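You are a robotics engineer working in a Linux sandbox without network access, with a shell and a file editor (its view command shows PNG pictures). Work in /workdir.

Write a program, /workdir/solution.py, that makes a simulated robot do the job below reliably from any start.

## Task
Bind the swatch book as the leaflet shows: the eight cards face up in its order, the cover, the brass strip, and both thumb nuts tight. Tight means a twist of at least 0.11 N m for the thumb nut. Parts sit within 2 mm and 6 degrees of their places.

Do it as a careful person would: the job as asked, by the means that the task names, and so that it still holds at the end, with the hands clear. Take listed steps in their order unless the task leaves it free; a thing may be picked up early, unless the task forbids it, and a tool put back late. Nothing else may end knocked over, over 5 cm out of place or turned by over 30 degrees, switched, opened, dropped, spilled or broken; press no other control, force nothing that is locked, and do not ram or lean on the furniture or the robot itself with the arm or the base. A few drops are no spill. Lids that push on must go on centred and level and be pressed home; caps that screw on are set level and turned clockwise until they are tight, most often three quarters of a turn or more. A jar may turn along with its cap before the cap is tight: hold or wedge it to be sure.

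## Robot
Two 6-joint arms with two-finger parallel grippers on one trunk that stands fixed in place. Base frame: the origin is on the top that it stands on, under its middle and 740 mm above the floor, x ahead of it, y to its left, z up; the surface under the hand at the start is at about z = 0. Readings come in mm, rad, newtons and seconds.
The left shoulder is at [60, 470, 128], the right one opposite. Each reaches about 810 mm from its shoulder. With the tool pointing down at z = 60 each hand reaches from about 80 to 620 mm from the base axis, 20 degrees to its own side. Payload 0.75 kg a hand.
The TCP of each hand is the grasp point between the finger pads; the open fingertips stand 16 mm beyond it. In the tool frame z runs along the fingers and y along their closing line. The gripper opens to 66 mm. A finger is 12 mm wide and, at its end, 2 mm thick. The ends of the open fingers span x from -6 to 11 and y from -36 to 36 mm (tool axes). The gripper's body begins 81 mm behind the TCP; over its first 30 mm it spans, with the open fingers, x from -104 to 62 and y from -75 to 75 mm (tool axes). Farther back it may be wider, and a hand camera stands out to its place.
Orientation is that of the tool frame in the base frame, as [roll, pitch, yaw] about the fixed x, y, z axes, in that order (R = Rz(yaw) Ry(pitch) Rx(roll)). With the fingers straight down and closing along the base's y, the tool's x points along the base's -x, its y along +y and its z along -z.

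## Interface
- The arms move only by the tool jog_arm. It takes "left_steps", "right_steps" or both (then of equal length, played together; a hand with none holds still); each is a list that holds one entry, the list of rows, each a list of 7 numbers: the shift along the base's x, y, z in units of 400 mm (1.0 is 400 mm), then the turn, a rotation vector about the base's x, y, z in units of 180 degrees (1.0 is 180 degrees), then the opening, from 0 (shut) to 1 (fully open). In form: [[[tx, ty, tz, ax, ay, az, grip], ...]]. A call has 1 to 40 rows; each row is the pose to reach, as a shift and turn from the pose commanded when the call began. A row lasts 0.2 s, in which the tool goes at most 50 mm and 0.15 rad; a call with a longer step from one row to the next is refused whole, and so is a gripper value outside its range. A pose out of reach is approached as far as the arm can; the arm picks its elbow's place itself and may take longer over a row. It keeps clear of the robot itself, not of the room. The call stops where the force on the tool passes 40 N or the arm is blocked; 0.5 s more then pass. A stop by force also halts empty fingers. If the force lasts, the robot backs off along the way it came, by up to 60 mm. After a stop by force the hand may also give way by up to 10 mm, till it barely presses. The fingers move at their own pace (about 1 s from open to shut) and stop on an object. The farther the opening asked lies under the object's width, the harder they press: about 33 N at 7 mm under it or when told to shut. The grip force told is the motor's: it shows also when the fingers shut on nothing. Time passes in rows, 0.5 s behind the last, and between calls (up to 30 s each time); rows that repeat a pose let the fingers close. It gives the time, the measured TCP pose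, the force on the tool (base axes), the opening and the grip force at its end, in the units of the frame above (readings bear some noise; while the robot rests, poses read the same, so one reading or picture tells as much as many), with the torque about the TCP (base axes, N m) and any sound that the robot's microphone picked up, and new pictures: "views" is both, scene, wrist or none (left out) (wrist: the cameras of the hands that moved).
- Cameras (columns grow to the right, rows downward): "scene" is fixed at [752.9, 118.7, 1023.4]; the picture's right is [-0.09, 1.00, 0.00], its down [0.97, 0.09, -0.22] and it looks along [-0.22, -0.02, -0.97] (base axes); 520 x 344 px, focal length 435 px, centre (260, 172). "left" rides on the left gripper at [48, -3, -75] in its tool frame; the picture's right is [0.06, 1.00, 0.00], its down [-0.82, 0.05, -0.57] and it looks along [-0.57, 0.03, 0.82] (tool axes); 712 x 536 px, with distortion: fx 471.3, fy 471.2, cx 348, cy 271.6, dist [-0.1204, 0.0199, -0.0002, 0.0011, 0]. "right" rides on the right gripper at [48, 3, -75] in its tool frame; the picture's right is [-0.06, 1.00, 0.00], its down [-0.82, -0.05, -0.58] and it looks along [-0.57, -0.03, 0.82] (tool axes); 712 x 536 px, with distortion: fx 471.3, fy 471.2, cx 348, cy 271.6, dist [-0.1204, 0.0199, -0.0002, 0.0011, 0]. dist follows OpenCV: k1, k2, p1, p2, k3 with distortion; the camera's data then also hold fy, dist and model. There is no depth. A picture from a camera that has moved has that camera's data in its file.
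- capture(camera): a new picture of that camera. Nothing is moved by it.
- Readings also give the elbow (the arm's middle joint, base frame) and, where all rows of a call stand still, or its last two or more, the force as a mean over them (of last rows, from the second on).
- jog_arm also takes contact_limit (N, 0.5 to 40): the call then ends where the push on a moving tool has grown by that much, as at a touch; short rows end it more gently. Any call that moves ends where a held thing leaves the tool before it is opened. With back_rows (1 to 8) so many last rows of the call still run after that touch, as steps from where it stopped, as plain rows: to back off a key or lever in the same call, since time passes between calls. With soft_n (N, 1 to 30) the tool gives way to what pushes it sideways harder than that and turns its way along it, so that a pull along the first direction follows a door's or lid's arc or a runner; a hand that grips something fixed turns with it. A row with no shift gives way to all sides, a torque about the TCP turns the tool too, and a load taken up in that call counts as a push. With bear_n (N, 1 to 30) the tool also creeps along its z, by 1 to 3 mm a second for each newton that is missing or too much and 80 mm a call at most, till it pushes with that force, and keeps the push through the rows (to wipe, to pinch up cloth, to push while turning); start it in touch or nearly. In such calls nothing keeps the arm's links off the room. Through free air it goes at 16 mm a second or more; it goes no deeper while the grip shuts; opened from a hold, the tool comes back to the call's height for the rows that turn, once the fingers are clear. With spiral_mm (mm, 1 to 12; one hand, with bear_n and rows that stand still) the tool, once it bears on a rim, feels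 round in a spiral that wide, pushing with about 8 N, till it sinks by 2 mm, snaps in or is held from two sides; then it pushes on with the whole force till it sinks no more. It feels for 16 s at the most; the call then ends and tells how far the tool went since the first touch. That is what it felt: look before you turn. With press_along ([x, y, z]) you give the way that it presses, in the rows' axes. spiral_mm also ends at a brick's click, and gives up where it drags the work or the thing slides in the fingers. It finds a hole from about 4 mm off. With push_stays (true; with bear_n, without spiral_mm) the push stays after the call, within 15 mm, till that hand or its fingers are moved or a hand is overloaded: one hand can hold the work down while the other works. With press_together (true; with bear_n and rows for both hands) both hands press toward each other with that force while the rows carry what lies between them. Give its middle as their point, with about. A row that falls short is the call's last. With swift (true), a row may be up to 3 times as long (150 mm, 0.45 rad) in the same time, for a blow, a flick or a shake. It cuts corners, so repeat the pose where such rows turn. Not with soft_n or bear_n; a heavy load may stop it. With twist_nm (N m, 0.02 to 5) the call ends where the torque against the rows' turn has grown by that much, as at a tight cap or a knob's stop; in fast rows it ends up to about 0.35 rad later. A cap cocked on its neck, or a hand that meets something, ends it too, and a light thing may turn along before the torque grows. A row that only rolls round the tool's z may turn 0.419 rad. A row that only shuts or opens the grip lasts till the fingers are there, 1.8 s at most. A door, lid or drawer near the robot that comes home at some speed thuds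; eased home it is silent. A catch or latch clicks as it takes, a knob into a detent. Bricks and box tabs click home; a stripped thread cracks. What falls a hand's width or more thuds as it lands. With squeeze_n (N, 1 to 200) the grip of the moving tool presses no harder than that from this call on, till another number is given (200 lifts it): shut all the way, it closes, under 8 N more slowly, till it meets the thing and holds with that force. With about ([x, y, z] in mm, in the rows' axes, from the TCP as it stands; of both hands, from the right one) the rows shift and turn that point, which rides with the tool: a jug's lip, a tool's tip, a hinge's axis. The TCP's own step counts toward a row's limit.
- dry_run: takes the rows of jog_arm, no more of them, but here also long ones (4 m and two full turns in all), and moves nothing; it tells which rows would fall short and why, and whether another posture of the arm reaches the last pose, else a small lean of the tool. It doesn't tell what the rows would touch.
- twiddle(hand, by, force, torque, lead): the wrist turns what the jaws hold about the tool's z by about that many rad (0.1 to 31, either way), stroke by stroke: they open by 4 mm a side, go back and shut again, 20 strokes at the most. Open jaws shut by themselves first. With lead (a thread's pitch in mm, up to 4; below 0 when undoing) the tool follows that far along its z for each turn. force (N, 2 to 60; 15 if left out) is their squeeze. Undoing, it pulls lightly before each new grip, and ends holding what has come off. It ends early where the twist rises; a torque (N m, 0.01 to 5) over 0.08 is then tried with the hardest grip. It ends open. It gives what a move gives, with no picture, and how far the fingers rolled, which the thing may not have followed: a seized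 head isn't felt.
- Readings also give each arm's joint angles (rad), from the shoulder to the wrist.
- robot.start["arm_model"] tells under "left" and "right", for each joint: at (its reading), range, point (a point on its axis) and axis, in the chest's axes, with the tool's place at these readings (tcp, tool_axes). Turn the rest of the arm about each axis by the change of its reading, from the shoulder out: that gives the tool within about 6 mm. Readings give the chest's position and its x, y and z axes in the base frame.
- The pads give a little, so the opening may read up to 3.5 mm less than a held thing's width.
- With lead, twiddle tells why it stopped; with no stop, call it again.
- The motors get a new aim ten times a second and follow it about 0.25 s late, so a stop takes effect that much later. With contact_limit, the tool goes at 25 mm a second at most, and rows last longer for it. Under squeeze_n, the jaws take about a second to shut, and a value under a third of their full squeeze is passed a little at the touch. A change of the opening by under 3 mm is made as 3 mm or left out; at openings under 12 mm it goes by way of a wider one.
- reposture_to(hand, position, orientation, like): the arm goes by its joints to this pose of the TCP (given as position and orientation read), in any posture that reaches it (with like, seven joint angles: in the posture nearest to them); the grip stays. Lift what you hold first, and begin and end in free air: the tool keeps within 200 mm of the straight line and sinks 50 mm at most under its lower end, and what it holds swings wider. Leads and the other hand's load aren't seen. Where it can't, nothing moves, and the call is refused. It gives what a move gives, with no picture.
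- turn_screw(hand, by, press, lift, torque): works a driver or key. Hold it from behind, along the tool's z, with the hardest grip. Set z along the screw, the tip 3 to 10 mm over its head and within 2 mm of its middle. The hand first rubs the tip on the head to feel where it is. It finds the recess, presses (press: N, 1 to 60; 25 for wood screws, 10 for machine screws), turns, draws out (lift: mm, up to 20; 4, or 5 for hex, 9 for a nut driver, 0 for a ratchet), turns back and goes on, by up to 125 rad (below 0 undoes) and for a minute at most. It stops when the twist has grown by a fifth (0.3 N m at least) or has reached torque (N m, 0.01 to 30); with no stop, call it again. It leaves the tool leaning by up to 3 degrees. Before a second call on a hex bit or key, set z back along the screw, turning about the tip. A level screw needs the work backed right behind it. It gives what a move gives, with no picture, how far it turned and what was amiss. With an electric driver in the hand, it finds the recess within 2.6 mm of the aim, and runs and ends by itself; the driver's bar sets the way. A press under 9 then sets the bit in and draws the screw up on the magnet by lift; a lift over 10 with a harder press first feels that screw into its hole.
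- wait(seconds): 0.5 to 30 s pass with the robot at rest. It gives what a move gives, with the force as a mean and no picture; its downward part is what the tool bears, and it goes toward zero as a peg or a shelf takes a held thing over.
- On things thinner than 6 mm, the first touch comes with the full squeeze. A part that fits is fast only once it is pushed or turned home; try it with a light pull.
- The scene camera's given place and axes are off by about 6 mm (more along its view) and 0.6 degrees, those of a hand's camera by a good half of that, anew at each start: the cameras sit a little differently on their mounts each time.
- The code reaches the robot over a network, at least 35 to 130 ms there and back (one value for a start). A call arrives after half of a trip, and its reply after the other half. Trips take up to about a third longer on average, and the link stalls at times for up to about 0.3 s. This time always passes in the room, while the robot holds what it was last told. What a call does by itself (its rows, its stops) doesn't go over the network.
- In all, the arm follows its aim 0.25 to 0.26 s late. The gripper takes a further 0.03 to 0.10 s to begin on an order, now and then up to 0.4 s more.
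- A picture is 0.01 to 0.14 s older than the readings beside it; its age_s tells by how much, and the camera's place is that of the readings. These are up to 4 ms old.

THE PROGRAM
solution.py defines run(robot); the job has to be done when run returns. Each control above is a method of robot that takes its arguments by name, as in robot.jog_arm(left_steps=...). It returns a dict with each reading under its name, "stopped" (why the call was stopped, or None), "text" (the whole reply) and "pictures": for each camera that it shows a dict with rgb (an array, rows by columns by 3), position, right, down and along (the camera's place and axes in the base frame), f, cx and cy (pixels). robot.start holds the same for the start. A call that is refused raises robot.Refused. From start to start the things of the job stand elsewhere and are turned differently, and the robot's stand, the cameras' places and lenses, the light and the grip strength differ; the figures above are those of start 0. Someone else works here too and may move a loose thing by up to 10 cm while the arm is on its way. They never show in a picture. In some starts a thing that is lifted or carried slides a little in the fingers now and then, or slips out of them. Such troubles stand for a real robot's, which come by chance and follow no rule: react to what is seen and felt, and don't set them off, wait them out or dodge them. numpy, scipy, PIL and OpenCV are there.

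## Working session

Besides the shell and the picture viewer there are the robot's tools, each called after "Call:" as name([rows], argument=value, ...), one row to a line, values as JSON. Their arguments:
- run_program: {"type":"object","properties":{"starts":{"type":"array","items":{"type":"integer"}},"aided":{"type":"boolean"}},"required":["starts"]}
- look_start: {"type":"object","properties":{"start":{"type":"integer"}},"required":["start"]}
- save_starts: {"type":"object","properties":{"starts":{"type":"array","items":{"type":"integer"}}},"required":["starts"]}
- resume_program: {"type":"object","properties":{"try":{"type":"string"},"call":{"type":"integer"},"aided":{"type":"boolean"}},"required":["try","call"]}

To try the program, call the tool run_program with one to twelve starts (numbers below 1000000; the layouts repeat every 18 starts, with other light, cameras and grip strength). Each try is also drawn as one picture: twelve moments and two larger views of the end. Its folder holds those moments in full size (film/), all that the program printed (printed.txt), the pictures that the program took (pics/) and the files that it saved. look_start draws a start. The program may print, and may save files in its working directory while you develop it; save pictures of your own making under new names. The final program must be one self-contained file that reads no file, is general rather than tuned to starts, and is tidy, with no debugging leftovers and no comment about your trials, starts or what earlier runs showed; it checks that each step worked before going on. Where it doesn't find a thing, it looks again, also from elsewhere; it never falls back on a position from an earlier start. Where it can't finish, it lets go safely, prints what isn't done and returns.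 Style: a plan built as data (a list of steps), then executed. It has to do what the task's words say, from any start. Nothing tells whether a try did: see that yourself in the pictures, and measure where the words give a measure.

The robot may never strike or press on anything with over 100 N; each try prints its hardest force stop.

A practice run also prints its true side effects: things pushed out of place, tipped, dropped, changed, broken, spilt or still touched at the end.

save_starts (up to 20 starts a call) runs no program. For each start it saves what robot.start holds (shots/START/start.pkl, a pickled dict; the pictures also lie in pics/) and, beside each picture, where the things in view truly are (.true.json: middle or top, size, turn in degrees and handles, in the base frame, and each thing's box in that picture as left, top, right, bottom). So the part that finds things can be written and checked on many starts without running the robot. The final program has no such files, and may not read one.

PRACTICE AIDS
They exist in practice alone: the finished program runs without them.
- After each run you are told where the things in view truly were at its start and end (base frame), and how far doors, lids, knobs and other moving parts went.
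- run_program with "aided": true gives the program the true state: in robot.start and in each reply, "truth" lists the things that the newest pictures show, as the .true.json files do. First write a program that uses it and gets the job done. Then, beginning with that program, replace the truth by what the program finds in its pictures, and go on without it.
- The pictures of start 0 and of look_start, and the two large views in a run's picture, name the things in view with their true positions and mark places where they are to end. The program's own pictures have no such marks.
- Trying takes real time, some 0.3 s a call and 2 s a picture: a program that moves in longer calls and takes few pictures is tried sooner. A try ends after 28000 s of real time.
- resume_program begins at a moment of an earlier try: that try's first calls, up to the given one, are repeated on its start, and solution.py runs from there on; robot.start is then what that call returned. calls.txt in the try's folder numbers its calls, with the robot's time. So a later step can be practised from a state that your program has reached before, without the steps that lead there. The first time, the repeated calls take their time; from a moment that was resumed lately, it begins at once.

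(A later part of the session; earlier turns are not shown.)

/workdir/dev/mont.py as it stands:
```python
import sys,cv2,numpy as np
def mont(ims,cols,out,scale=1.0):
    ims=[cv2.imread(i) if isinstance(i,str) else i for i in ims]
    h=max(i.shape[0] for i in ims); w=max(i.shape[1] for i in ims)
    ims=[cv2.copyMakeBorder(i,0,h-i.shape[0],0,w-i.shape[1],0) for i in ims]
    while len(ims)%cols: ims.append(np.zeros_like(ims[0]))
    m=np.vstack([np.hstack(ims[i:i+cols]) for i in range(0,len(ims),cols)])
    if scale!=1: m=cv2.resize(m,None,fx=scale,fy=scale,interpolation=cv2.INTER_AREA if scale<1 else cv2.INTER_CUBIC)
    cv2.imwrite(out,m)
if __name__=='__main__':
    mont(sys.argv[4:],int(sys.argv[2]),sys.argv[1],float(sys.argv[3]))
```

```bash
cd /workdir/dev; cat p6_survey.py p7_bench.py
```

```text
# ---------------------------------------------------------------------------
# Finding things in the scene camera's picture
# ---------------------------------------------------------------------------

PALETTE = [MAT, WOOD, TABLE, WHITE, BROWN, *CARD_COLOURS.values()]
SURROUNDINGS = (260, 440)


def grid(half_x, half_y, step, z=0.0):
    """Points of a level plane, rows along x and columns along y, symmetric about the origin."""
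    x, y = np.meshgrid(*(step * np.arange(-(half // step), half // step + 1) for half in (half_x, half_y)), indexing="ij")
    return np.stack([x, y, np.full(x.shape, z)], -1).astype(float)


def inside(points, xs, ys):
    return (points[..., 0] > xs[0]) & (points[..., 0] < xs[1]) & (points[..., 1] > ys[0]) & (points[..., 1] < ys[1])


def within(points, half, margin=0.0):
    return np.all(np.abs(points[..., :2]) < np.add(half[:2], margin), -1)


def covered(points, boxes, margin):
    return np.any([within(carry(inverse(pose), points), half, margin) for pose, half in boxes], 0)


def yellowness(colours):
    return np.log(colours + 10) @ (0.5, 0.5, -1.0)


def best_place(points, maps, masks_of, angles):
    """Slides and turns masks over maps of these points. Gives the best product of the maps' scores, and its pose."""
    step, best = points[1, 0, 0] - points[0, 0, 0], (-np.inf, None)
    for angle in angles:
        scores = 1.0
        for image, masks in zip(maps, masks_of(turn("z", -angle), step)):
            kernel = sum(weight * mask / mask.sum() for weight, mask in masks)
            scores = scores * cv2.filter2D(image.astype(np.float32), -1, kernel, borderType=cv2.BORDER_CONSTANT).clip(0)
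        top = np.unravel_index(np.argmax(scores), scores.shape)
        if scores[top] > best[0]:
            best = float(scores[top]), shift(*points[top]) @ turn("z", angle)
    return best


def find_board(view):
    """The board's pose in the base frame, or None. Leaves the camera's pose in the board's frame."""
    def masks_of(back, step):
        local = carry(back, grid(440, 440, step))
        mat = within(local, MAT_HALF)
        return [[(1.0, mat), (-0.5, within(local, np.add(MAT_HALF, (20, 90))) & ~mat)]]

    points = grid(450, 750, 6, MAT_Z) + (450, 0, 0)
    colours = np.log(view.colours(view.pixels(points)) + 10)
    _, place = best_place(points, [ramp(colours[..., 1] - colours[..., 0], -0.05, 0.2)], masks_of, range(-45, 46, 3))
    edges, boxes = board_model()
    edges = edges[edges.kind != LINE] + plate("back").edges.at(JIG)
    guesses = [inverse(view.pose) @ place @ shift(z=-MAT_Z) @ turn("z", flip) for flip in (0, 180)]
    fit = max((fit_edges(view, edges, guess, guess, spread((0.5, 0.5, 2), (8, 8, 10)), boxes, 16) for guess in guesses),
              key=lambda fit: fit.found)
    if fit.share < 0.4:
        return None
    board, view.pose = view.pose @ fit.pose, inverse(fit.pose)
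    return shift(*board[:2, 3]) @ turn("z", heading(board))


def light_on_mat(view):
    """How much brighter than usual the picture shows the mat, colour by colour."""
    pixels = view.pixels(grid(*MAT_HALF, 8, MAT_Z))
    colours = view.colours(pixels)[view.shows(pixels)]
    logs = np.log(colours + 10) - np.log(np.add(MAT, 10))
    like = (np.ptp(logs, axis=1) < 0.2) & (np.abs(logs.mean(1)) < 0.55)
    return np.median(colours[like], 0) / MAT if like.sum() > 8 else np.ones(3)


def likeness(colours, light):
    """For each colour of the palette, how much these colours look like it rather than like the others."""
    seen = np.log(colours[..., None, :] / light + 10)
    known = np.log(np.minimum(PALETTE, 255 / light) + 10)
    lighter = seen.mean(-1) - known.mean(-1)
    seen, known = seen - seen.mean(-1, keepdims=True), known - known.mean(-1, keepdims=True)
    strength = np.clip(np.sum(seen * known, -1) / (np.sum(known ** 2, -1) + 1e-6), 0.75, 1.3)
    odds = np.exp(-np.sum((seen - strength[..., None] * known) ** 2, -1) / 0.008 - lighter ** 2 / 0.08)
    return dict(zip(PALETTE, np.moveaxis(odds / (odds.sum(-1, keepdims=True) + 1e-7), -1, 0)))


def find_plate(view, part, boxes):
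    """The pose of a plate that lies face up and clear of the boxes, or None."""
    half = np.array(part.size) / 2

    def masks_of(back, step):
        local = carry(back, grid(84, 84, step))
        face, ring = within(local, half), within(local, half, 9) & ~within(local, half)
        if part.name == "strip":
            return [[(1.0, face), (-1.0, ring)]]
        label = inside(local, *TITLE) if part.name == "cover" else inside(local, *LABEL) & ~inside(local, *SWATCH)
        return [[(1.0, face & ~label), (-0.3, ring)], [(1.0, label), (-0.5, face & ~label), (-0.5, ring)]]

    def maps(points):
        pixels = view.pixels(points)
        colours, free = view.colours(pixels), view.shows(pixels, 0) & ~covered(points, boxes, 2)
        if part.name == "strip":
            return [ramp(yellowness(colours / light), 0.45, 0.75) * free]
        paleness = ramp((colours / light).min(-1), min(part.colour), min(WHITE))
        return [likeness(colours, light)[part.colour] * free, ramp(paleness, 0.15, 0.7)]

    light, z = light_on_mat(view), REST_Z + part.size[2]
    points = grid(*SURROUNDINGS, 5, z)
    _, place = best_place(points, maps(points), masks_of, range(0, 360, 10))
    points = grid(90, 90, 2) + place[:3, 3]
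    score, place = best_place(points, maps(points), masks_of, heading(place) + np.arange(-8, 9, 2))
    return place if score > 0.15 else None


def find_nuts(view, boxes):
    """Poses of small brass things that lie clear of the boxes, the likeliest first."""
    step = 1.5
    points = grid(*SURROUNDINGS, step, MAT_Z + 9)
    yellow = cv2.GaussianBlur(yellowness(view.colours(view.pixels(points))), (0, 0), 4 / step)
    around = [np.roll(yellow, np.rint(19 / step * np.array([math.cos(angle), math.sin(angle)])).astype(int), (0, 1))
              for angle in np.arange(12) * math.pi / 6]
    scores = (yellow - np.percentile(around, 80, axis=0)) * view.shows(view.pixels(points), 10) * ~covered(points, boxes, 4)
    scores[~within(points, SURROUNDINGS, -20)] = 0
    places = []
    while scores.max() > 0.15 and len(places) < 6:
        top = points[np.unravel_index(np.argmax(scores), scores.shape)]
        places.append(shift(*top[:2], MAT_Z + NUT_SIZE[2]))
        scores[np.linalg.norm(points - top, axis=-1) < 18] = 0
    return places


def find_leaflet(view):
    """The pose of the middle of the leaflet's lower edge, with y along that edge and x down the sheet, or None."""
    across, up, side = np.arange(-200, 201, 20.0), np.arange(-120, -10, 10.0), LEAFLET_SIZE[1] / 2
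    paper = [(-8, y, 0) for y in across] + [(x, way * (side - 5), 0) for x in up for way in (-1, 1)]
    beside = [(8, y, 0) for y in across] + [(x, way * (side + 8), 0) for x in up for way in (-1, 1)]
    colours = np.log(view.rgb + 10)
    cool = colours[..., 2] - colours[..., 0]
    cool = ramp(cool, *np.percentile(cool, (15, 85))).astype(np.float32)
    offsets, best = grid(90, 300, 4).reshape(-1, 1, 3) + (-220, 0, 0), (0.2, None)
    for yaw in range(-15, 16, 3):
        slope = turn("z", yaw) @ turn("y", LEAFLET_SLOPE)
        pixels = view.pixels(carry(slope, paper + beside) + offsets).astype(np.float32)
        seen = cv2.remap(cool, pixels[..., 0], pixels[..., 1], cv2.INTER_LINEAR, borderMode=cv2.BORDER_REPLICATE)
        scores = np.mean(seen[:, :len(paper)] - seen[:, len(paper):], 1)
        if scores.max() > best[0]:
            best = scores.max(), shift(*offsets[np.argmax(scores), 0]) @ slope
    return best[1]


def block_out(view, points):
    cv2.fillConvexPoly(view.blocked, cv2.convexHull(view.pixels(points).astype(np.int32)), 1)


# ---------------------------------------------------------------------------
# The bench: what is known of the work place, and moving about in it
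# ---------------------------------------------------------------------------

class Bench:
    def __init__(self, robot):
        self.robot = robot
        self.edges, self.fixtures = board_model()
        self.back, self.plates = plate("back"), {name: plate(name) for name in LEAFLET_ORDER}
        self.nuts = [thumb_nut("first thumb nut"), thumb_nut("second thumb nut")]
        self.parts = [self.back, *self.plates.values(), *self.nuts]
        self.back.pose, self.leaflet = JIG, None
        self.arms = [Arm(robot, hand) for hand in ("left", "right")]
        self.place_board(View(robot.start["pictures"]["scene"]))

    @property
    def stack_height(self):
        return sum(part.size[2] for part in self.plates.values() if part.seat is not None)

    def holder(self, part):
        return next((arm for arm in self.arms if arm.held is part), None)

    def lying(self, but=None):
        return [part for part in self.parts if part.pose is not None and part is not but and not self.holder(part)]

    def obstacles(self, but=None):
        boxes = [(shift(z=-50), (1000, 1000, 50)), (shift(z=MAT_Z / 2), (*BOARD_HALF, MAT_Z / 2))]
        boxes += [(self.back.pose @ shift(x, HOLE_Y, POST_HEIGHT / 2), (4, 4, POST_HEIGHT / 2)) for x in (-HOLE_X, HOLE_X)]
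        if self.leaflet is not None:
            boxes.append((self.leaflet @ shift(-LEAFLET_SIZE[0] / 2, 0, -2), (*np.divide(LEAFLET_SIZE, 2), 6)))
        return boxes + self.fixtures + [part.box() for part in self.lying(but)]

    def screens(self, arm, but=None):
        """The boxes that may hide things from a hand's camera."""
        held = [arm.held.box(arm.pose @ arm.grip)] if arm.held not in (None, but) else []
        return self.fixtures + held + [part.box() for part in self.lying(but)]

    # Seeing

    def place_board(self, view):
        """Takes the places of the board and the leaflet from a scene picture. Tells whether it shows the board."""
        board = find_board(view)
        if board is not None:
            self.leaflet = find_leaflet(view)
            for arm in self.arms:
                arm.place_board(board)
        return board is not None

    def survey(self):
        """Finds all loose parts with the scene camera."""
        for arm in self.arms:
            self.park(arm)
        view = View(self.robot.capture(camera="scene")["pictures"]["scene"])
        if not self.place_board(view):
            raise Setback("the scene camera does not show the board")
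        if self.leaflet is not None:
            block_out(view, carry(self.leaflet, [(x, y, 0) for x in (3, -300) for y in (-214, 214)]))
        boxes = [self.back.box()]
        for part in self.plates.values():
            if part.seat is None:
                part.pose = find_plate(view, part, boxes)
                boxes += [] if part.pose is None else [part.box()]
        for nut, pose in itertools.zip_longest([nut for nut in self.nuts if nut.seat is None], find_nuts(view, boxes)):
            if nut is not None:
                nut.pose = pose

    def register(self, arm, view, edges, least, reach, slack=0.0):
        """Learns from these edges in a hand's picture where that hand truly is. Tells whether they were there."""
        tool = inverse(arm.mount)
        fit = fit_edges(view, edges, inverse(view.pose), tool, np.hypot(1.3 * arm.doubt(), least), self.screens(arm), reach)
        if fit.share < 0.4 or fit.found < 10:
            return False
        arm.learn(inverse(fit.pose) @ tool, fit.covariance + np.diag(spread(0.3 * slack, slack) ** 2))
        view.pose = arm.pose @ arm.mount
        return True

    def look(self, arm):
        """A picture of a hand's camera, placed by the board in it; if need be by the loose parts first."""
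        arm.learn()
        view = arm.view()
        if max(arm.doubt()[:3]) > 0.025 or not self.register(arm, view, self.edges, spread(0.4, 1.2), 24):
            landmarks = sum((part.edges.at(part.pose) for part in self.lying()), self.edges)
            if self.register(arm, view, landmarks, spread(1.5, 5), 80, slack=2.0):
                self.register(arm, view, self.edges, spread(0.2, 0.6), 12)
        return view

    def match(self, arm, view, part, guess, sigma, reach=40):
        """The pose near a guess at which the picture shows a part, or None."""
        boxes = [(inverse(guess) @ pose, half) for pose, half in self.screens(arm, part)]
        seen = inverse(view.pose) @ guess
        fit = fit_edges(view, part.edges, seen, seen, sigma, boxes, reach)
        return twist(untwist(view.pose @ fit.pose)) if fit.share > 0.65 and fit.found >= 14 else None

    def locate(self, arm, part):
        """Looks where a lying part is exactly."""
        view = self.look(arm)
        near = spread(0.5, (4, 4, 0.15)) if part.is_nut else spread((1.5, 1.5, 2.5), (4, 4, 1.5))
        for sigma, reach in ((near, 50), (spread((7, 7, 8), (8, 8, 7)), 100)):
            pose = self.match(arm, view, part, part.pose, sigma, reach)
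            if pose is not None:
                part.pose = pose
                return
        raise Setback(f"the {part.name} is not where it was seen")

    def check_grip(self, arm):
        """Looks how the part sits in the fingers. Gives the turn and shift that it has made in them."""
        view, before = self.look(arm), arm.grip
        near = spread(1, (2, 2, 0.3)) if arm.held.is_nut else spread((3, 5, 2), 2)
        for sigma, reach in ((near, 40), (spread((4, 15, 3), (8, 2, 5)), 100)):
            pose = self.match(arm, view, arm.held, arm.pose @ before, sigma, reach)
            if pose is not None:
                arm.grip = inverse(arm.pose) @ pose
                return untwist(inverse(before) @ arm.grip)
        raise Setback(f"the {arm.held.name} is not in the fingers as it should be")

    def sight_nut(self, arm, nut):
        """Looks where a nut on its post is at the height on record; on brass only its hole shows well. Gives the eye."""
        view = self.look(arm)
        seen = inverse(view.pose) @ nut.pose
        fit = fit_edges(view, nut_hole(STEP), seen, seen, spread(0.05, (2.5, 2.5, 0.05)), reach=36)
        if fit.found < 7:
            raise Setback(f"the {nut.name} is not on its post")
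        nut.pose = frame(self.back.pose[:3, :3], (view.pose @ fit.pose)[:3, 3])
        return view.pose[:3, 3]

    def locate_posts(self, view, above):
        """The back has some play in its jig."""
        seen = inverse(view.pose) @ self.back.pose
        edges = post_edges(inverse(seen)[:3, 3], above)
        boxes = [(inverse(self.back.pose) @ nut.box()[0], nut.box()[1]) for nut in self.nuts if nut.seat is not None]
        fit = fit_edges(view, edges, seen, seen, spread((0.01, 0.01, 0.4), (0.6, 0.6, 0.01)), boxes, 12)
        if fit.share > 0.5:
            self.back.pose = twist(untwist(view.pose @ fit.pose))

    # Moving

    def room(self, arm, joints, balls, obstacles):
        return least_gap(np.vstack([balls_at(arm.pose_at(joints), balls), arm.link_balls(joints)]), obstacles)

    def travel(self, arm, goal):
        """Takes a hand to a pose, by a way that is high enough to clear everything."""
        for other in self.arms:
            if other is not arm:
                self.park(other)
        self.swing(arm, arm.reach(goal))

    def swing(self, arm, end):
        balls, obstacles = hand_balls(arm.width), self.obstacles()
        if arm.held:
            balls = np.vstack([balls, np.pad(carry(arm.grip, arm.held.underside()), ((0, 0), (0, 1)), constant_values=3)])
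        wanted = min(14.0, *(self.room(arm, joints, balls, obstacles) - 1 for joints in (arm.joints, end)))
        best = (-np.inf, None)
        for first, last in sorted(itertools.product((0, 30, 60, 110), repeat=2), key=sum):
            way = [arm.joints, arm.above(arm.joints, first), arm.above(end, last), end]
            room = min(self.room(arm, joints, balls, obstacles) for start, stop in zip(way, way[1:])
                       for joints in np.linspace(start, stop, 2 + int(norm(stop - start) / 0.06)))
            best = max(best, (room, way), key=lambda entry: entry[0])
            if room > wanted:
                break
        arm.follow(best[1][1:], 34.0)

    def park(self, arm):
        """Puts a hand straight ahead of its shoulder, out of the other's way and out of the scene camera's sight of the board."""
        pose = shift(*arm.shoulder + (330, 0, 50)) @ DOWN
        if norm((arm.pose - pose)[:3, 3]) > 50:
            self.swing(arm, arm.reach(pose))
            arm.settle()

    def get_bearings(self, arm):
        """Lets a hand's camera see the board from high up, and then from lower down."""
        side = np.sign(arm.shoulder[1])
        for x, y, z in ((-70, 200, 200), (-30, 150, 130), (0, 230, 170), (-60, 120, 220)):
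            self.travel(arm, shift(x, side * y, z) @ turn("z", -side * 30) @ DOWN)
            self.look(arm)
            if len(arm.sightings) >= 3:
                return
        raise Setback(f"the {arm.hand} camera does not make out the board")
```

```bash
cd /workdir/dev; cat p8_route.py p9_skills.py pa_plan.py
```

```text
# ---------------------------------------------------------------------------
# Choosing the hand, the grip and, where one grip cannot do it, a place to rest a part on the way
# ---------------------------------------------------------------------------

@dataclass
class Leg:
    """One carry of a part."""
    cost: float
    arm: Arm
    grasp: np.ndarray       # the hand's pose in the part's frame
    to: np.ndarray          # the part's pose at the end
    last: bool = True


RELAY_COST = 4.0
STROKE, CLEAR_OF_NUT = 3.0, 36.0


def opening_for(part):
    return min(FULL_OPENING, part.size[1] + 14)


def plate_grasps(part):
    """Grips across a plate, with their costs. The fingertips reach below it, or stand on what it lies on."""
    heavy = 1.0 if part.name in CARD_COLOURS else 2.0
    for flip, lean, offset, (dip, cost) in itertools.product((0, 180), range(-35, 36, 5), (0, -12, 12, -24, 24, -42, 42),
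                                                             ((4.0, 0.0), (0.0, 3.0))):
        hand = turn("z", flip) @ DOWN @ turn("y", lean)
        tips = carry(hand, TIP_CORNERS)
        depth = part.size[2] + dip * (1 + abs(lean) / 100) + tips[:, 2].min()
        yield cost * (1 + abs(lean) / 10) + heavy * (offset / 30) ** 2, shift(offset - tips[:, 0].mean(), 0, -depth) @ hand


def nut_grasps(leans):
    """Grips across a nut, with their costs. Without a lean the hand's axis is the nut's."""
    for yaw, lean in itertools.product(range(0, 360, 15), leans):
        hand = turn("z", yaw) @ DOWN @ turn("y", lean)
        yield (lean / 60) ** 2, shift(z=-NUT_SIZE[2] / 2) @ hand @ shift(-abs(lean) / 20, 0, -13.0 - abs(lean) / 30)


def strain(arm, pose, rise):
    """What speaks against a pose of the hand: a lean, a slanting view, an arm near its full stretch."""
    stretch = arm.stretch(raised(pose, rise))
    if stretch > 0.982 or pose[2, 2] > -0.6:
        return math.inf
    slant = max(0.0, tilt(pose @ arm.mount) - 36)
    return (tilt(pose) / 25) ** 2 + (slant / 20) ** 2 + 3 * float(ramp(stretch, 0.94, 0.982)) ** 2


def crowding(bench, arm, pose, balls, obstacles):
    joints = arm.joints_for(pose)
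    if joints is None or abs(joints[5]) > 2.9:
        return math.inf
    room = bench.room(arm, joints, balls, obstacles)
    return math.inf if room < -9 else (min(room, 0.0) / 1.5) ** 2 + (joints[5] / 4) ** 2


def best_leg(bench, part, start, ends, grasps, end_rise, limit=40.0):
    """The cheapest way to take a part from a pose to any of the ends with one grip, or None."""
    obstacles, balls = bench.obstacles(part), hand_balls(part.size[1], opening_for(part))
    options = []
    for arm, (cost, grasp) in itertools.product(bench.arms, grasps):
        cost += strain(arm, start @ grasp, 45)
        if cost < limit:
            options += [Leg(cost + extra + strain(arm, end @ grasp, end_rise), arm, grasp, end) for extra, end in ends]
    best, at_start = None, {}
    for leg in sorted(options, key=lambda leg: leg.cost):
        if leg.cost >= limit:
            break
        key = leg.arm.hand, id(leg.grasp)
        if key not in at_start:
            at_start[key] = crowding(bench, leg.arm, start @ leg.grasp, balls, obstacles)
        leg.cost += at_start[key]
        if leg.cost < limit:
            leg.cost += crowding(bench, leg.arm, raised(leg.to @ leg.grasp, 4), balls, obstacles)
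        if leg.cost < limit:
            best, limit = leg, leg.cost
    return best


def free_rests(bench, part):
    others = [other.box() for other in bench.lying(part)]
    return [[(0.0, rest @ shift(z=part.size[2]) @ turn("z", yaw))] for rest in CARD_RESTS for yaw in (0, 180)
            if not covered(carry(rest, grid(66, 33, 11)), others, 4).any()]


def free_spots(bench, nut):
    """Places on the mat near the jig for a nut, each with the ways to set it down. A tilted nut falls onto its face."""
    points = grid(100, 140, 10, MAT_Z).reshape(-1, 3)
    points = points[~covered(points, bench.fixtures + [other.box() for other in bench.lying(nut)], 28)]
    spots = []
    for point in sorted(points, key=lambda point: norm(point[:2] - JIG[:2, 3])):
        if len(spots) < 3 and all(norm(point - spot) > 70 for spot in spots):
            spots.append(point)
    slope = Rotation.align_vectors([nut.pose[:3, 2]], [(0, 0, 1)])[0].as_rotvec()
    turns = [turn("z", yaw) @ twist(np.r_[(share - 1) * slope, 0, 0, 0]) @ frame(nut.pose[:3, :3])
             for yaw in range(0, 360, 30) for share in ((0, 0.5, 1) if tilt(nut.pose) > 10 else (0,))]
    return [[((tilt(way) / 25) ** 2, raised(shift(*spot) @ way, -carry(way, nut.underside())[:, 2].min())) for way in turns]
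            for spot in spots]


def next_leg(bench, part, seat):
    """The next carry that brings a part to its seat on the back."""
    turns = range(0, 360, 15) if part.is_nut else (0, 180) if part.name == "strip" else (0,)
    seats = [(0.0, bench.back.pose @ seat @ turn("z", yaw)) for yaw in turns]
    grasps = list(nut_grasps(range(-80, 81, 10)) if part.is_nut else plate_grasps(part))
    final = list(nut_grasps([0])) if part.is_nut else grasps
    rise = POST_HEIGHT + part.size[2] + 24 - seat[2, 3]
    best = best_leg(bench, part, part.pose, seats, final, rise)
    for ends in (free_spots if part.is_nut else free_rests)(bench, part):
        limit = (best.cost if best else 60.0) - RELAY_COST
        onward = best_leg(bench, part, ends[0][1], seats, final, rise, limit)
        first = onward and best_leg(bench, part, part.pose, ends, grasps, 35, limit - onward.cost)
        if first:
            best = Leg(first.cost + onward.cost + RELAY_COST, first.arm, first.grasp, first.to, last=False)
    if best is None:
        raise Setback(f"no hand can get at the {part.name}")
    return best


def round_nut(bench, nut, yaw):
    """The hand's pose for turning a nut that is on its post."""
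    return frame(bench.back.pose[:3, :3], nut.pose[:3, 3]) @ shift(z=8) @ turn("z", yaw) @ DOWN


def best_stroke(bench, nut):
    """The hand that has most room to turn a nut on its post, and the yaw from which its strokes start."""
    obstacles, balls, options = bench.obstacles(nut), hand_balls(CLEAR_OF_NUT), []
    for arm, yaw in itertools.product(bench.arms, range(0, 360, 20)):
        poses = [round_nut(bench, nut, yaw - angle) for angle in np.linspace(0, math.degrees(STROKE), 9)]
        postures = [arm.joints_for(pose) for pose in poses] if arm.stretch(poses[0]) < 0.98 else [None]
        if all(joints is not None for joints in postures):
            rolls = np.array(postures)[:, 5]
            if np.ptp(rolls) < STROKE + 0.2 and np.abs(rolls).max() < 2.85:
                room = min(bench.room(arm, joints, balls[balls[:, 2] < -30], obstacles) for joints in postures)
                options.append((strain(arm, poses[0], 30) + max(0.0, 15 - room) / 3 + abs(rolls.mean()) / 10, arm, yaw))
    if not options:
        raise Setback(f"no hand can turn the {nut.name}")
    return min(options, key=lambda option: option[0])[1:]


# ---------------------------------------------------------------------------
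# Handling
# ---------------------------------------------------------------------------

TWIST = 0.14        # N m; the job asks for 0.11


def pick(bench, arm, part, grasp):
    bench.travel(arm, raised(part.pose @ grasp, 45))
    arm.set_opening(opening_for(part))
    bench.locate(arm, part)
    for _ in range(3):
        arm.come_down(raised(part.pose @ grasp, 16), 1.0)
        bench.locate(arm, part)
        miss = gap(arm.pose, part.pose @ grasp)
        if norm(miss[3:5]) < 2.5 and norm(miss[:3]) < math.radians(2.5):
            break
    arm.sink(part.pose @ grasp)
    arm.set_opening(0, squeeze_n=12 if part.name in CARD_COLOURS else 20)
    if not -4 < arm.width - part.size[1] < 2:
        raise Setback(f"the fingers did not close on the {part.name}")
    arm.held, arm.grip = part, inverse(arm.pose) @ part.pose
    arm.rise(22)
    bench.check_grip(arm)


def let_go(arm):
    part = arm.held
    arm.set_opening(opening_for(part))
    part.pose, arm.held = arm.pose @ arm.grip, None


def set_down(bench, arm, place):
    part = arm.held
    bench.travel(arm, raised(place @ inverse(arm.grip), 35))
    bench.check_grip(arm)
    arm.come_down(raised(place @ inverse(arm.grip), 10), 1.0)
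    arm.sink(raised(place @ inverse(arm.grip), 1.0))
    let_go(arm)
    if part.is_nut:
        part.pose = shift(*part.box()[0][:2, 3], MAT_Z + part.size[2])
    arm.rise(40)
    bench.locate(arm, part)


def fetch(bench, part, seat):
    """Gets a part into a hand that can take it to its seat. Gives that carry."""
    for _ in range(4):
        if part.pose is None:
            raise Setback(f"the {part.name} is not to be seen")
        leg = next_leg(bench, part, seat)
        pick(bench, leg.arm, part, leg.grasp)
        if leg.last:
            return leg
        set_down(bench, leg.arm, leg.to)
    raise Setback(f"the {part.name} does not come within reach")


def off_posts(bench, part, pose):
    """For a part at this pose: how far its holes are beside the posts at worst, and their greatest height over the back."""
    holes = [(0, 0)] if part.is_nut else [(x, 0 if part.name == "strip" else HOLE_Y) for x in (-HOLE_X, HOLE_X)]
    holes = carry(inverse(bench.back.pose) @ pose, [(x, y, -part.size[2]) for x, y in holes])
    return float(np.hypot(np.abs(holes[:, 0]) - HOLE_X, holes[:, 1] - HOLE_Y).max()), float(holes[:, 2].max())


def thread(bench, arm, seat):
    """Lowers the held part over the posts' tips. Gives the hand's pose for any height of the part over the back."""
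    part = arm.held
    seat = shift(z=part.size[2] - seat[2, 3]) @ seat

    def over(height):
        return bench.back.pose @ raised(seat, height) @ inverse(arm.grip)

    bench.travel(arm, over(POST_HEIGHT + 24))
    bench.check_grip(arm)
    for attempt in range(8):
        arm.come_down(over(POST_HEIGHT + 3.5), 0.35)
        bench.check_grip(arm)
        if off_posts(bench, part, arm.pose @ arm.grip)[0] < (0.55 if part.is_nut else 0.8) + 0.1 * attempt:
            arm.sink(over(POST_HEIGHT + 1))
            arm.sink(over(POST_HEIGHT - (4 if part.is_nut else 7)))
            bench.check_grip(arm)
            beside, height = off_posts(bench, part, arm.pose @ arm.grip)
            if beside < 1.8 and height < POST_HEIGHT - 1.8:
                return over
        arm.rise(14)
    raise Setback(f"the {part.name} does not go onto the posts")


def stack(bench, name):
    """Puts a plate on the posts, on top of those that are there."""
    part, below = bench.plates[name], bench.stack_height
    leg = fetch(bench, part, shift(0, HOLE_Y * (name == "strip"), below + part.size[2]))
    arm, seat = leg.arm, inverse(bench.back.pose) @ leg.to
    over = thread(bench, arm, seat)
    tips = carry(inverse(arm.grip), TIP_CORNERS)[:, 2].min() + part.size[2]
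    arm.sink(over(below + 1.5 + max(0.0, -tips)))
    let_go(arm)
    arm.rise(60)
    view = bench.look(arm)
    bench.locate_posts(view, below + part.size[2])
    part.pose = bench.match(arm, view, part, bench.back.pose @ seat, spread((4, 1, 0.7), (0.8, 0.8, 3)), 24)
    if part.pose is None:
        raise Setback(f"the {name} is not on the stack")
    beside, height = off_posts(bench, part, part.pose)
    if beside > 2.2 or not -2.5 < height - below < 9:
        raise Setback(f"the {name} does not lie flat on the stack")
    part.pose, part.seat = bench.back.pose @ seat, seat


def start_nut(bench, index):
    """Sets a nut on its post."""
    nut = bench.nuts[index]
    leg = fetch(bench, nut, shift((-HOLE_X, HOLE_X)[index], HOLE_Y, THREAD_START + nut.size[2]))
    arm, seat = leg.arm, inverse(bench.back.pose) @ leg.to
    thread(bench, arm, seat)
    let_go(arm)
    arm.rise(22)
    nut.pose = bench.back.pose @ seat
    bench.sight_nut(arm, nut)
    if off_posts(bench, nut, nut.pose)[0] > 2.6:
        raise Setback(f"the {nut.name} is stuck on the tip of its post")
    nut.seat = seat


def measure_nut(bench, arm, nut, yaw):
    """Sights a nut on its post from two sides. Gives how far it is above the strip."""
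    crossing, pull = np.zeros((3, 3)), np.zeros(3)
    for angle in (math.degrees(STROKE), 0):
        bench.travel(arm, raised(round_nut(bench, nut, yaw - angle), 30))
        eye = bench.sight_nut(arm, nut)
        ray = nut.pose[:3, 3] - eye
        across = np.eye(3) - np.outer(ray, ray) / (ray @ ray)
        crossing, pull = crossing + across, pull + across @ eye
    nut.pose = frame(nut.pose[:3, :3], np.linalg.solve(crossing, pull))
    return off_posts(bench, nut, nut.pose)[1] - bench.stack_height


def roll_freely(arm, angle, correction):
    if arm.roll(angle, correction):
        raise Setback(f"the {arm.hand} fingers caught on something")


def centre_on(arm, goal):
    """Brings the open fingers exactly to a pose, by rolling to and fro."""
    for attempt in range(6):
        miss = gap(arm.pose, goal) * (1, 1, 0, 1, 1, 1)
        if max(math.degrees(norm(miss[:2])), norm(miss[3:5]), abs(miss[5])) < 1.3 + 0.2 * attempt:
            return
        roll_freely(arm, 1.2, 0.85 * miss)
        roll_freely(arm, -1.2, np.zeros(6))
    raise Setback(f"the {arm.hand} hand does not come to rest over the nut")


def tighten(bench, index):
    """Runs a nut down stroke by stroke, till it twice stands up to more than the twist asked."""
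    nut, feed, press = bench.nuts[index], PITCH * STROKE / math.tau, 1.2
    arm, yaw = best_stroke(bench, nut)
    left = measure_nut(bench, arm, nut, yaw)
    arm.settle()
    arm.set_opening(CLEAR_OF_NUT)
    centre_on(arm, raised(round_nut(bench, nut, yaw), 11))
    for _ in range(math.ceil(max(left, 0) / feed) + 6):
        bench.sight_nut(arm, nut)
        centre_on(arm, round_nut(bench, nut, yaw))
        arm.set_opening(0, squeeze_n=200)
        if not -4 < arm.width - nut.size[1] < 2:
            raise Setback(f"the fingers did not close on the {nut.name}")
        start = arm.pose
        stopped = arm.roll(STROKE, np.r_[0, 0, 0, 0, 0, -feed - press], TWIST, pace=0.1 if left < 1.5 else 0.3)
        tight = stopped and arm.roll(0.3, np.zeros(6), TWIST, pace=0.04)
        arm.set_opening(CLEAR_OF_NUT)
        if tight:
            arm.rise(22)
            if measure_nut(bench, arm, nut, yaw) > 1.8:
                raise Setback(f"the {nut.name} is jammed above the strip")
            return
        turned = math.radians(heading(inverse(start) @ arm.pose @ turn("z", -90)) + 90)
        roll_freely(arm, -turned, np.r_[0, 0, 0, 0, 0, press])
        nut.pose, left = raised(nut.pose, -feed * (left > 0)), left - feed
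    raise Setback(f"the {nut.name} does not get tight")


# ---------------------------------------------------------------------------
# The job
# ---------------------------------------------------------------------------

def get_ready(bench):
    bench.survey()
    for arm in bench.arms:
        bench.get_bearings(arm)


def stand_clear(bench):
    for arm in bench.arms:
        bench.park(arm)


def recover(bench):
    """Empties the hands, takes them out of the way and looks anew where everything is."""
    for arm in bench.arms:
        if arm.held and arm.width > 5:
            put_aside(bench, arm)
        arm.held = None
        if arm.pose[2, 3] < 120:
            arm.set_opening(min(FULL_OPENING, max(arm.opening, arm.width + 12)))
            arm.rise(60)
    bench.survey()


def put_aside(bench, arm):
    part = arm.held
    arm.rise(45)
    part.pose = arm.pose @ arm.grip
    ends = sum((free_spots if part.is_nut else free_rests)(bench, part), [])
    obstacles, balls, grasp = bench.obstacles(part), hand_balls(part.size[1], opening_for(part)), inverse(arm.grip)
    costs = [cost + strain(arm, end @ grasp, 35) + crowding(bench, arm, raised(end @ grasp, 4), balls, obstacles) for cost, end in ends]
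    set_down(bench, arm, ends[int(np.argmin(costs))][1])


@dataclass
class Step:
    what: str
    action: object
    arguments: tuple = ()


PLAN = [Step("find the kit", get_ready),
        *(Step(f"put the {name} on the posts", stack, (name,)) for name in LEAFLET_ORDER),
        *(Step(f"set thumb nut {index + 1} on its post", start_nut, (index,)) for index in (0, 1)),
        *(Step(f"tighten thumb nut {index + 1}", tighten, (index,)) for index in (0, 1)),
        Step("take the hands clear", stand_clear)]
TRIES = 5


def carry_out(bench, step):
    for attempt in range(TRIES):
        try:
            if attempt:
                recover(bench)
            step.action(bench, *step.arguments)
            return True
        except (Setback, bench.robot.Refused) as trouble:
            print(f"Trouble with '{step.what}': {trouble}")
    return False


def run(robot):
    bench = Bench(robot)
    for done, step in enumerate(PLAN):
        if not carry_out(bench, step):
            print("Not done: " + "; ".join(step.what for step in PLAN[done:]))
            return
    print("The swatch book is bound.")
```

```bash
cd /workdir/dev; cat devtools.py log.py xr.py lib.py build.sh; ls /workdir/runs | tail -12
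```

```text
import pickle,time,json,os
np.set_printoptions(linewidth=200,suppress=True,precision=2)
def layout():
    c,a,b=80,188,275; z=19.5
    d={'black':(-c,-a,z,0),'purple':(c,b,z,180),'blue':(-c,-b,z,180),'green':(c,a,z,0),'yellow':(c,-b,z,180),'orange':(-c,b,z,180),'red':(-c,a,z,0),'pink':(c,-a,z,180),'cover':(35,0,21,90),'strip':(108,0,21,90),'back':(-75,0,17,90)}
    return {k:shift(*v[:3])@turn('z',v[3]) for k,v in d.items()}
def draw(view,fit,im=None,s=1):
    if im is None: im=cv2.resize(view.rgb[:,:,::-1].astype(np.uint8),None,fx=s,fy=s,interpolation=cv2.INTER_CUBIC)
    if fit.edges is None: return im
    a=view.project(carry(fit.pose,fit.edges.point-fit.edges.half*.6)); b=view.project(carry(fit.pose,fit.edges.point+fit.edges.half*.6))
    for p,q,w in zip(a,b,fit.weight):
        cv2.line(im,tuple((((p+.5)*s-.5)*16).astype(int)),tuple((((q+.5)*s-.5)*16).astype(int)),(0,255,0) if w>.15 else (0,0,255),1,cv2.LINE_AA,4)
    return im
def deg(d): return np.concatenate([np.degrees(d[:3]),d[3:]])
def show(T): return np.r_[T[:3,3],Rotation.from_matrix(T[:3,:3]).as_euler('xyz',degrees=True)]

_n=[0]; _ctx={'im':None,'tag':''}
def _flush():
    if _ctx['im'] is not None: cv2.imwrite(f"o{_n[0]:03d}.jpg",_ctx['im'],[1,80]); _ctx['im']=None
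_fit=fit_edges
def fit_edges(view,edges,guess,pivot,sigma,boxes=(),reach=40):
    f=_fit(view,edges,guess,pivot,sigma,boxes,reach)
    if _ctx.get('view') is not view: _flush(); _n[0]+=1; _ctx['view']=view
    _ctx['im']=draw(view,f,_ctx['im'])
    who=sys._getframe(1); w=who.f_code.co_name
    if w=='match': w+=' '+who.f_locals['part'].name[:6]
    d=deg(untwist(inverse(pivot)@f.pose@inverse(guess)@pivot))
    if w not in ('<genexpr>','__init__'): print(f"  o{_n[0]} {w} r{reach} {f.found:.0f} {f.share:.2f} d",d)
    return f
import sys
def _wrap(owner,name,after=None,before=None):
    g=globals() if owner is None else None
    f=g[name] if g else getattr(owner,name)
    def w(*a,**k):
        if before: before(*a,**k)
        r=f(*a,**k)
        if after: after(r,*a,**k)
        return r
    if g: g[name]=w
    else: setattr(owner,name,w)
class Rec:
    def __init__(s,r): s.r=r; s.calls=0; s.caps=0; s.start=r.start; s.Refused=r.Refused; s.clock=0; s.truth=None
    def __getattr__(s,k):
        def f(**kw):
            s.calls+=1; s.caps+=k=='capture'; r=getattr(s.r,k)(**kw); s.clock=r.get('clock',s.clock); s.truth=r.get('truth',s.truth)
            if r.get('stopped'): print('  STOP',k,r['stopped'])
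            if k=='twiddle' or 'sound' in r or 'heard' in r.get('text',''): print('  TEXT',k,[l for l in r['text'].split('\n') if not l.startswith(('left_','right_','chest','clock','truth'))])
            return r
        return f
def _c(a): return f'[{a.robot.calls} {a.robot.clock:.0f}s]'
_wrap(Arm,'come_down',lambda r,a,g,w: print(_c(a),'come_down',a.hand,deg(gap(a.pose,g))))
_wrap(Arm,'sink',lambda r,a,g: print(_c(a),'sink',a.hand,deg(gap(a.pose,g))))
_wrap(Arm,'set_opening',lambda r,a,o,**k: o==0 and print(_c(a),'grip',a.width,r[a.hand+'_grip_force']))
_wrap(None,'off_posts',lambda r,b,p,T: print('     off_posts %.2f h %.1f'%r,show(inverse(b.back.pose)@T)))
_wrap(None,'next_leg',lambda l,b,p,s: print(f"== {p.name} {l.arm.hand} c{l.cost:.1f} lean{math.degrees(math.asin(l.grasp[2,0])):.0f} off{carry(l.grasp,[2.6,0,12])[0]:.0f} from",show(p.pose),'' if l.last else f'via {show(l.to)}'))
_wrap(Bench,'locate_posts',lambda r,b,v,h: print('     back',show(b.back.pose)))
_wrap(Bench,'survey',lambda r,b: print('survey',[(p.name[:6],None if p.pose is None else show(p.pose)[[0,1,5]].round().tolist()) for p in b.parts if p.seat is None]))

def checkpoint(b,tag):
    _flush(); nm=lambda p: p and p.name
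    st={'arms':[{k:v for k,v in vars(a).items() if k not in ('robot','chain','held')}|{'held':nm(a.held),'chain':vars(a.chain)} for a in b.arms],'parts':[(p.pose,p.seat) for p in b.parts],'leaflet':b.leaflet}
    pickle.dump(st,open(f'cp{b.robot.calls}.pkl','wb')); print(f'CHECKPOINT {b.robot.calls} {b.robot.clock:.0f}s',tag)
def restore(robot,path):
    st=pickle.load(open(path,'rb')); b=Bench.__new__(Bench); b.robot=robot; robot.calls=int(path.split('cp')[-1][:-4])
    b.edges,b.fixtures=board_model(); b.back,b.plates=plate('back'),{n:plate(n) for n in LEAFLET_ORDER}; b.nuts=[thumb_nut('first thumb nut'),thumb_nut('second thumb nut')]
    b.parts=[b.back,*b.plates.values(),*b.nuts]; b.leaflet=st['leaflet']; b.arms=[]
    for p,(P,S) in zip(b.parts,st['parts']): p.pose,p.seat=P,S
    for d in st['arms']:
        a=Arm.__new__(Arm); a.__dict__.update(d); a.robot=robot; a.chain=Chain.__new__(Chain); a.chain.__dict__.update(d['chain'])
        a.held=next((p for p in b.parts if p.name==d['held']),None); b.arms.append(a)
        if 'aim' not in d: a.aim=a.chain.forward(a.joints)
    return b
_looks=[]
def _keep(v,b,a):
    _looks.append({'n':_n[0],'cap':a.robot.caps,'hand':a.hand,'pose':v.pose,'tool':a.pose,'width':a.width,'mount':a.mount,'held':a.held and a.held.name,'grip':a.grip,'parts':{p.name:(p.pose,p.seat) for p in b.parts},'who':[sys._getframe(i).f_code.co_name for i in (2,3)]})
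    pickle.dump(_looks,open('looks.pkl','wb'))
_wrap(Bench,'look',_keep)

_wrap(Arm,'roll',lambda r,a,an,c,*x,**k: r and print(_c(a),'roll %.2f'%an,r,a.width,show(a.pose)[:3]))
_wrap(None,'centre_on',lambda r,a,g: print(_c(a),'centre',deg(gap(a.pose,g))[[0,1,3,4,5]]))
_wrap(None,'measure_nut',lambda r,b,a,n,y: print(_c(a),'measure %.2f'%r,show(n.pose)[:3]))
_carry_out=carry_out
def carry_out(b,step):
    checkpoint(b,step.what+' t%.0f'%(time.time()-_t0)); return _carry_out(b,step)
_wrap(None,'recover',before=lambda b: checkpoint(b,'before recover'))
_run=run; _t0=time.time()
def run(robot):
    robot=Rec(robot); _run(robot); _flush(); print('real',time.time()-_t0,'cpu',time.process_time())
def resume(robot,path,first,recovering=False):
    b=restore(Rec(robot),path)
    if recovering: recover(b)
    for step in PLAN[first:]:
        if not carry_out(b,step): break
    _flush()
import builtins
_logf=open('log.txt','w',buffering=1)
def print(*a,**k):
    builtins.print(*a,file=_logf)
    if a and str(a[0]).startswith(('Trouble','Not done','The swatch','real')): builtins.print(*a)

def run(robot): resume(robot,'/workdir/runs/027_start0/cp838.pkl',14)
import sys,pickle,json,time,glob,os
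sys.path.insert(0,'/workdir/dev')
for f in sorted(glob.glob('/workdir/dev/p[0-9a]_*.py')): exec(compile(open(f).read(),f,'exec'))
from mont import mont
exec(open('/workdir/dev/devtools.py').read())
def looks(run):
    L=pickle.load(open(f'/workdir/runs/{run}/looks.pkl','rb')); fs=sorted(glob.glob(f'/workdir/runs/{run}/pics/*.png'),key=lambda f:int(os.path.basename(f).split('_')[0]))
    caps=max(l['cap'] for l in L); calls=[l for l in open(f'/workdir/runs/{run}/calls.txt')]
    first=os.path.basename(fs[0]).split('_')[0]; fs=[f for f in fs if not os.path.basename(f).startswith(first+'_')]
    for l in L: l['file']=fs[l['cap']-1] if len(fs)>=l['cap'] else None
    return L
def view_of(l):
    d=json.load(open(l['file'][:-4]+'.json')); d['rgb']=cv2.imread(l['file'])[:,:,::-1]; v=View(d); v.pose=l['pose']; v.blocked=finger_mask(v,l['mount'],l['width']); return v
#!/bin/bash
# build.sh [extra.py]: dev build
cd /workdir/dev; cat p[0-9a]_*.py devtools.py log.py $1 > ../solution.py; python3 -m py_compile ../solution.py
026_start0
027_start0
028_start0
029_start20
029_start23
029_start27
030_start20
030_start22
030_start23
030_start24
030_start25
030_start27
```

```bash
cd /workdir/runs/030_start20; grep -n "" log.txt | tail -110 | cut -c1-220
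```

```text
248:     off_posts 0.71 h 15.4 [ 0.6  -0.38 17.32  1.07 -0.18  0.08]
249:CHECKPOINT 432 706s put the pink on the posts t678
250:== pink right c6.6 lean-5 off24 from [  80.  -188.    19.4    0.     0.   180. ] via [ -80.  -275.    19.4    0.     0.   180. ]
251:  o70 register r24 80 0.90 d [-0.1  -0.21  0.1  -0.04 -0.08  0.4 ]
252:  o70 match pink r50 160 1.00 d [-0.02 -0.06 -0.03 -0.22  0.03  0.07]
253:[448 743s] come_down right [-0.8   0.54  0.33 -0.16 -0.15 -1.46]
254:  o71 register r24 61 0.88 d [-0.03 -0.17  0.05  0.17 -0.21  0.09]
255:  o71 match pink r50 160 1.00 d [ 0.    0.08  0.04  0.09  0.11 -0.01]
256:[454 750s] sink right [-1.14  0.72  0.42  1.16 -0.19 -1.04]
257:[455 752s] grip 53.4 10.3
258:  o72 register r24 46 0.87 d [-0.14 -0.09 -0.05 -0.08  0.07  0.06]
259:  o72 match pink r40 157 1.00 d [ 0.15  0.05 -0.35 -0.03 -0.54 -0.08]
260:  o73 register r24 89 0.93 d [ 0.   -0.07  0.03  0.31  0.17  0.05]
261:  o73 match pink r40 156 0.99 d [-0.26 -2.72 -0.1  -0.06  0.04 -1.53]
262:[464 771s] come_down right [ 0.2  -0.03 -0.21 -0.44  0.14 -0.5 ]
263:[466 773s] sink right [ 0.11  0.09 -0.18  0.21 -0.77  0.41]
264:  o74 register r24 152 0.78 d [ 0.09  0.03 -0.01  0.15 -0.07 -0.07]
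265:  o74 match pink r50 161 1.00 d [-0.15  0.02 -0.03 -0.17 -0.24  0.21]
266:== pink right c1.8 lean15 off-13 from [ -80.35 -274.23   19.38    0.07    0.   -179.8 ] 
267:  o75 register r24 122 0.78 d [-0.02  0.03 -0.02 -0.16 -0.06 -0.02]
268:  o75 match pink r50 112 1.00 d [ 0.02 -0.07  0.03  0.17 -0.    0.15]
269:[478 795s] come_down right [ 0.46  0.07 -0.2  -0.04  0.5   0.11]
270:  o76 register r24 68 0.77 d [ 0.07  0.03 -0.02  0.09 -0.13  0.04]
271:  o76 match pink r50 104 1.00 d [ 0.26  0.21  0.01  0.13  0.11 -0.51]
272:[483 800s] sink right [ 0.22 -0.01  0.11  0.56 -0.2  -0.66]
273:[484 802s] grip 53.4 10.3
274:  o77 register r24 54 0.86 d [-0.    0.07 -0.05 -0.03  0.01  0.15]
275:  o77 match pink r40 94 1.00 d [-0.12 -0.03 -0.1  -0.09  0.07 -0.07]
276:  o78 register r24 89 0.75 d [ 0.03 -0.03  0.03 -0.07 -0.34 -0.08]
277:  o78 match pink r40 89 0.95 d [ 0.7   2.63 -0.13 -0.05 -0.02 -1.44]
278:[498 830s] come_down right [-0.49  0.44  0.03 -0.22 -0.14 -0.47]
279:  o79 register r24 85 0.80 d [ 0.02 -0.02  0.04 -0.13  0.06 -0.26]
280:  o79 match pink r40 92 0.98 d [ 0.01  0.08  0.01 -0.01 -0.   -0.1 ]
281:     off_posts 0.39 h 42.6 [ 0.29 -0.22 44.82 -0.43 -0.41  0.01]
282:[500 831s] sink right [-0.53  0.53  0.05 -0.46 -0.34 -0.49]
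283:[502 834s] sink right [-0.52  0.43  0.04 -0.58 -0.02 -0.49]
284:  o80 register r24 102 0.93 d [ 0.03  0.04  0.05  0.21 -0.04 -0.28]
285:  o80 match pink r40 93 0.99 d [-0.11  0.01  0.    0.04  0.01  0.02]
286:     off_posts 0.74 h 32.2 [ 0.08 -0.68 34.4  -0.55 -0.51 -0.04]
287:[505 836s] sink right [-0.51  0.55  0.08 -0.4   1.13 -0.65]
288:  o81 register r24 228 0.84 d [ 0.02 -0.03  0.05 -0.    0.08  0.18]
289:  o81 locate_posts r12 16 0.94 d [ 0.   -0.    0.03 -0.13 -0.05  0.  ]
290:     back [-74.5    0.32  17.    -0.     0.    90.31]
291:  o81 match pink r24 112 1.00 d [ 1.3   0.01 -0.15 -0.42 -0.58  0.16]
292:     off_posts 0.74 h 17.4 [-0.42 -0.58 19.36  1.3   0.01 -0.15]
293:CHECKPOINT 509 842s put the cover on the posts t801
294:== cover left c2.0 lean20 off2 from [35.  0. 21.  0.  0. 90.] 
295:  o82 register r24 114 0.89 d [-0.   -0.17  0.09 -0.1   0.35  0.28]
296:  o82 match cover r50 112 0.97 d [ 0.1   0.23 -0.    0.11  0.02 -0.09]
297:[525 883s] come_down left [ 0.1   0.21 -0.45 -0.19  0.33  0.49]
298:  o83 register r24 70 0.92 d [-0.05  0.04 -0.04 -0.09  0.1   0.31]
299:  o83 match cover r50 107 0.97 d [-0.03 -0.06  0.03 -0.04 -0.04 -0.1 ]
300:[530 888s] sink left [ 0.05  0.1  -0.57 -0.65 -1.18  1.51]
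301:[531 890s] grip 53.0 21.9
302:  o84 register r24 43 0.98 d [-0.03  0.08  0.03 -0.01 -0.12  0.04]
303:  o84 match cover r40 78 0.91 d [ 0.21  0.17 -0.13  0.66 -1.29  0.34]
304:  STOP jog_arm stopped in row 10 (left hand): the held thing left the tool; the commanded pose is now the measured one
305:Trouble with 'put the cover on the posts': the left arm was stopped: stopped in row 10 (left hand): the held thing left the tool; the commanded pose is now the measured one
306:CHECKPOINT 534 896s before recover
307:survey [('back', [-74.0, 0.0, 90.0]), ('cover', [-5.0, -5.0, 88.0]), ('strip', [108.0, -2.0, 90.0]), ('first ', [-92.0, 124.0, 0.0]), ('second', [-150.0, 56.0, 0.0])]
308:== cover left c2.9 lean-5 off12 from [-5. -5. 21.  0.  0. 88.] 
309:  o86 register r24 217 0.81 d [-0.04 -0.02  0.04  0.13 -0.08 -0.05]
310:  o86 match cover r50 79 0.71 d [-3.7  -0.11 -1.02 -1.07 -0.18 -1.09]
311:[555 945s] come_down left [ 1.02  0.68  0.07 -0.72 -0.19 -0.98]
312:  o87 register r24 168 0.80 d [-0.03  0.    0.02  0.11 -0.04 -0.04]
313:  o87 match cover r50 114 0.99 d [-7.32 -0.51 -0.1   0.09  0.09 -1.11]
314:[561 958s] come_down left [ 0.58 -0.11 -0.12 -0.29  0.3  -1.88]
315:  o88 register r24 162 0.81 d [ 0.05 -0.1   0.04 -0.08  0.04  0.08]
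316:  o88 match cover r50 117 1.00 d [-0.24  0.09 -0.02 -0.04 -0.07 -0.09]
317:[567 965s] sink left [ 1.82  1.34 -1.03 -4.47 -0.5  -9.55]
318:[568 967s] grip 0.0 17.3
319:Trouble with 'put the cover on the posts': the fingers did not close on the cover
320:CHECKPOINT 568 967s before recover
321:survey [('back', [-74.0, 0.0, 90.0]), ('cover', [-5.0, -5.0, 88.0]), ('strip', [108.0, -2.0, 90.0]), ('first ', [-92.0, 124.0, 0.0]), ('second', [-150.0, 56.0, 0.0])]
322:== cover left c3.0 lean-5 off12 from [-5. -5. 21.  0.  0. 88.] 
323:  o90 register r24 202 0.80 d [-0.02 -0.06  0.07 -0.06  0.29  0.25]
324:  o90 match cover r50 113 0.97 d [-10.62  -0.43  -0.48  -0.99   0.75  -2.62]
325:[593 1026s] come_down left [ 0.33  0.51  0.31  0.05 -0.32 -1.33]
326:  o91 register r24 160 0.83 d [-0.   -0.07 -0.   -0.02  0.06  0.22]
327:  o91 match cover r50 116 0.99 d [-0.51  0.02  0.04 -0.03  0.05  0.07]
328:[599 1033s] sink left [  2.15   2.36  -0.6   -5.13   0.76 -10.73]
329:[600 1035s] grip 0.0 17.4
330:Trouble with 'put the cover on the posts': the fingers did not close on the cover
331:CHECKPOINT 600 1035s before recover
332:survey [('back', [-74.0, 0.0, 90.0]), ('cover', [-5.0, -5.0, 88.0]), ('strip', [108.0, -2.0, 90.0]), ('first ', [-92.0, 123.0, 0.0]), ('second', [-150.0, 56.0, 0.0])]
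333:== cover left c3.0 lean-5 off12 from [-5. -5. 21.  0.  0. 88.] 
334:  o93 register r24 214 0.80 d [ 0.   -0.01 -0.01 -0.06 -0.03 -0.1 ]
335:  o93 match cover r50 78 0.68 d [-3.65  0.18 -0.14 -0.87  0.4  -1.44]
336:[620 1083s] come_down left [ 0.32  0.12 -0.46  0.86 -0.1   0.89]
337:  o94 register r24 158 0.82 d [-0.02 -0.01 -0.07 -0.07 -0.18  0.11]
338:  o94 match cover r50 112 0.97 d [-7.53 -0.64 -0.07  0.12  0.13 -1.01]
339:[629 1099s] come_down left [ 0.99  0.84  0.08 -0.41  0.26 -0.61]
340:  o95 register r24 165 0.82 d [-0.   -0.03  0.    0.17 -0.09  0.21]
341:  o95 match cover r50 115 0.99 d [-0.15  0.03 -0.07  0.13 -0.09 -0.1 ]
342:[635 1106s] sink left [  2.77   2.71  -0.71  -3.72   0.51 -12.59]
343:[636 1108s] grip 0.0 17.8
344:Trouble with 'put the cover on the posts': the fingers did not close on the cover
345:CHECKPOINT 636 1108s before recover
346:survey [('back', [-74.0, 0.0, 90.0]), ('cover', [-5.0, -5.0, 88.0]), ('strip', [108.0, -2.0, 90.0]), ('first ', [-92.0, 124.0, 0.0]), ('second', [-150.0, 56.0, 0.0])]
347:== cover left c3.0 lean-5 off12 from [-5. -5. 21.  0.  0. 88.] 
348:  o97 register r24 217 0.81 d [ 0.02 -0.04 -0.03  0.05 -0.16  0.31]
349:  o97 match cover r50 112 0.97 d [-11.24  -0.4    0.15  -0.84  -0.38  -2.5 ]
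350:[658 1164s] come_down left [-0.35  0.26 -0.08 -0.51  0.02 -1.27]
351:  o98 register r24 152 0.82 d [ 0.01 -0.07 -0.08 -0.26 -0.1  -0.05]
352:  o98 match cover r50 116 1.00 d [-0.54 -0.01  0.04 -0.21 -0.14  0.28]
353:[664 1171s] sink left [ 1.    1.59 -0.78 -4.38  0.1  -9.82]
354:[665 1173s] grip 0.0 17.3
355:Trouble with 'put the cover on the posts': the fingers did not close on the cover
356:Not done: put the cover on the posts; put the strip on the posts; set thumb nut 1 on its post; set thumb nut 2 on its post; tighten thumb nut 1; tighten thumb nut 2; take the hands clear
357:real 1304.6481924057007 cpu 41.711799062
```

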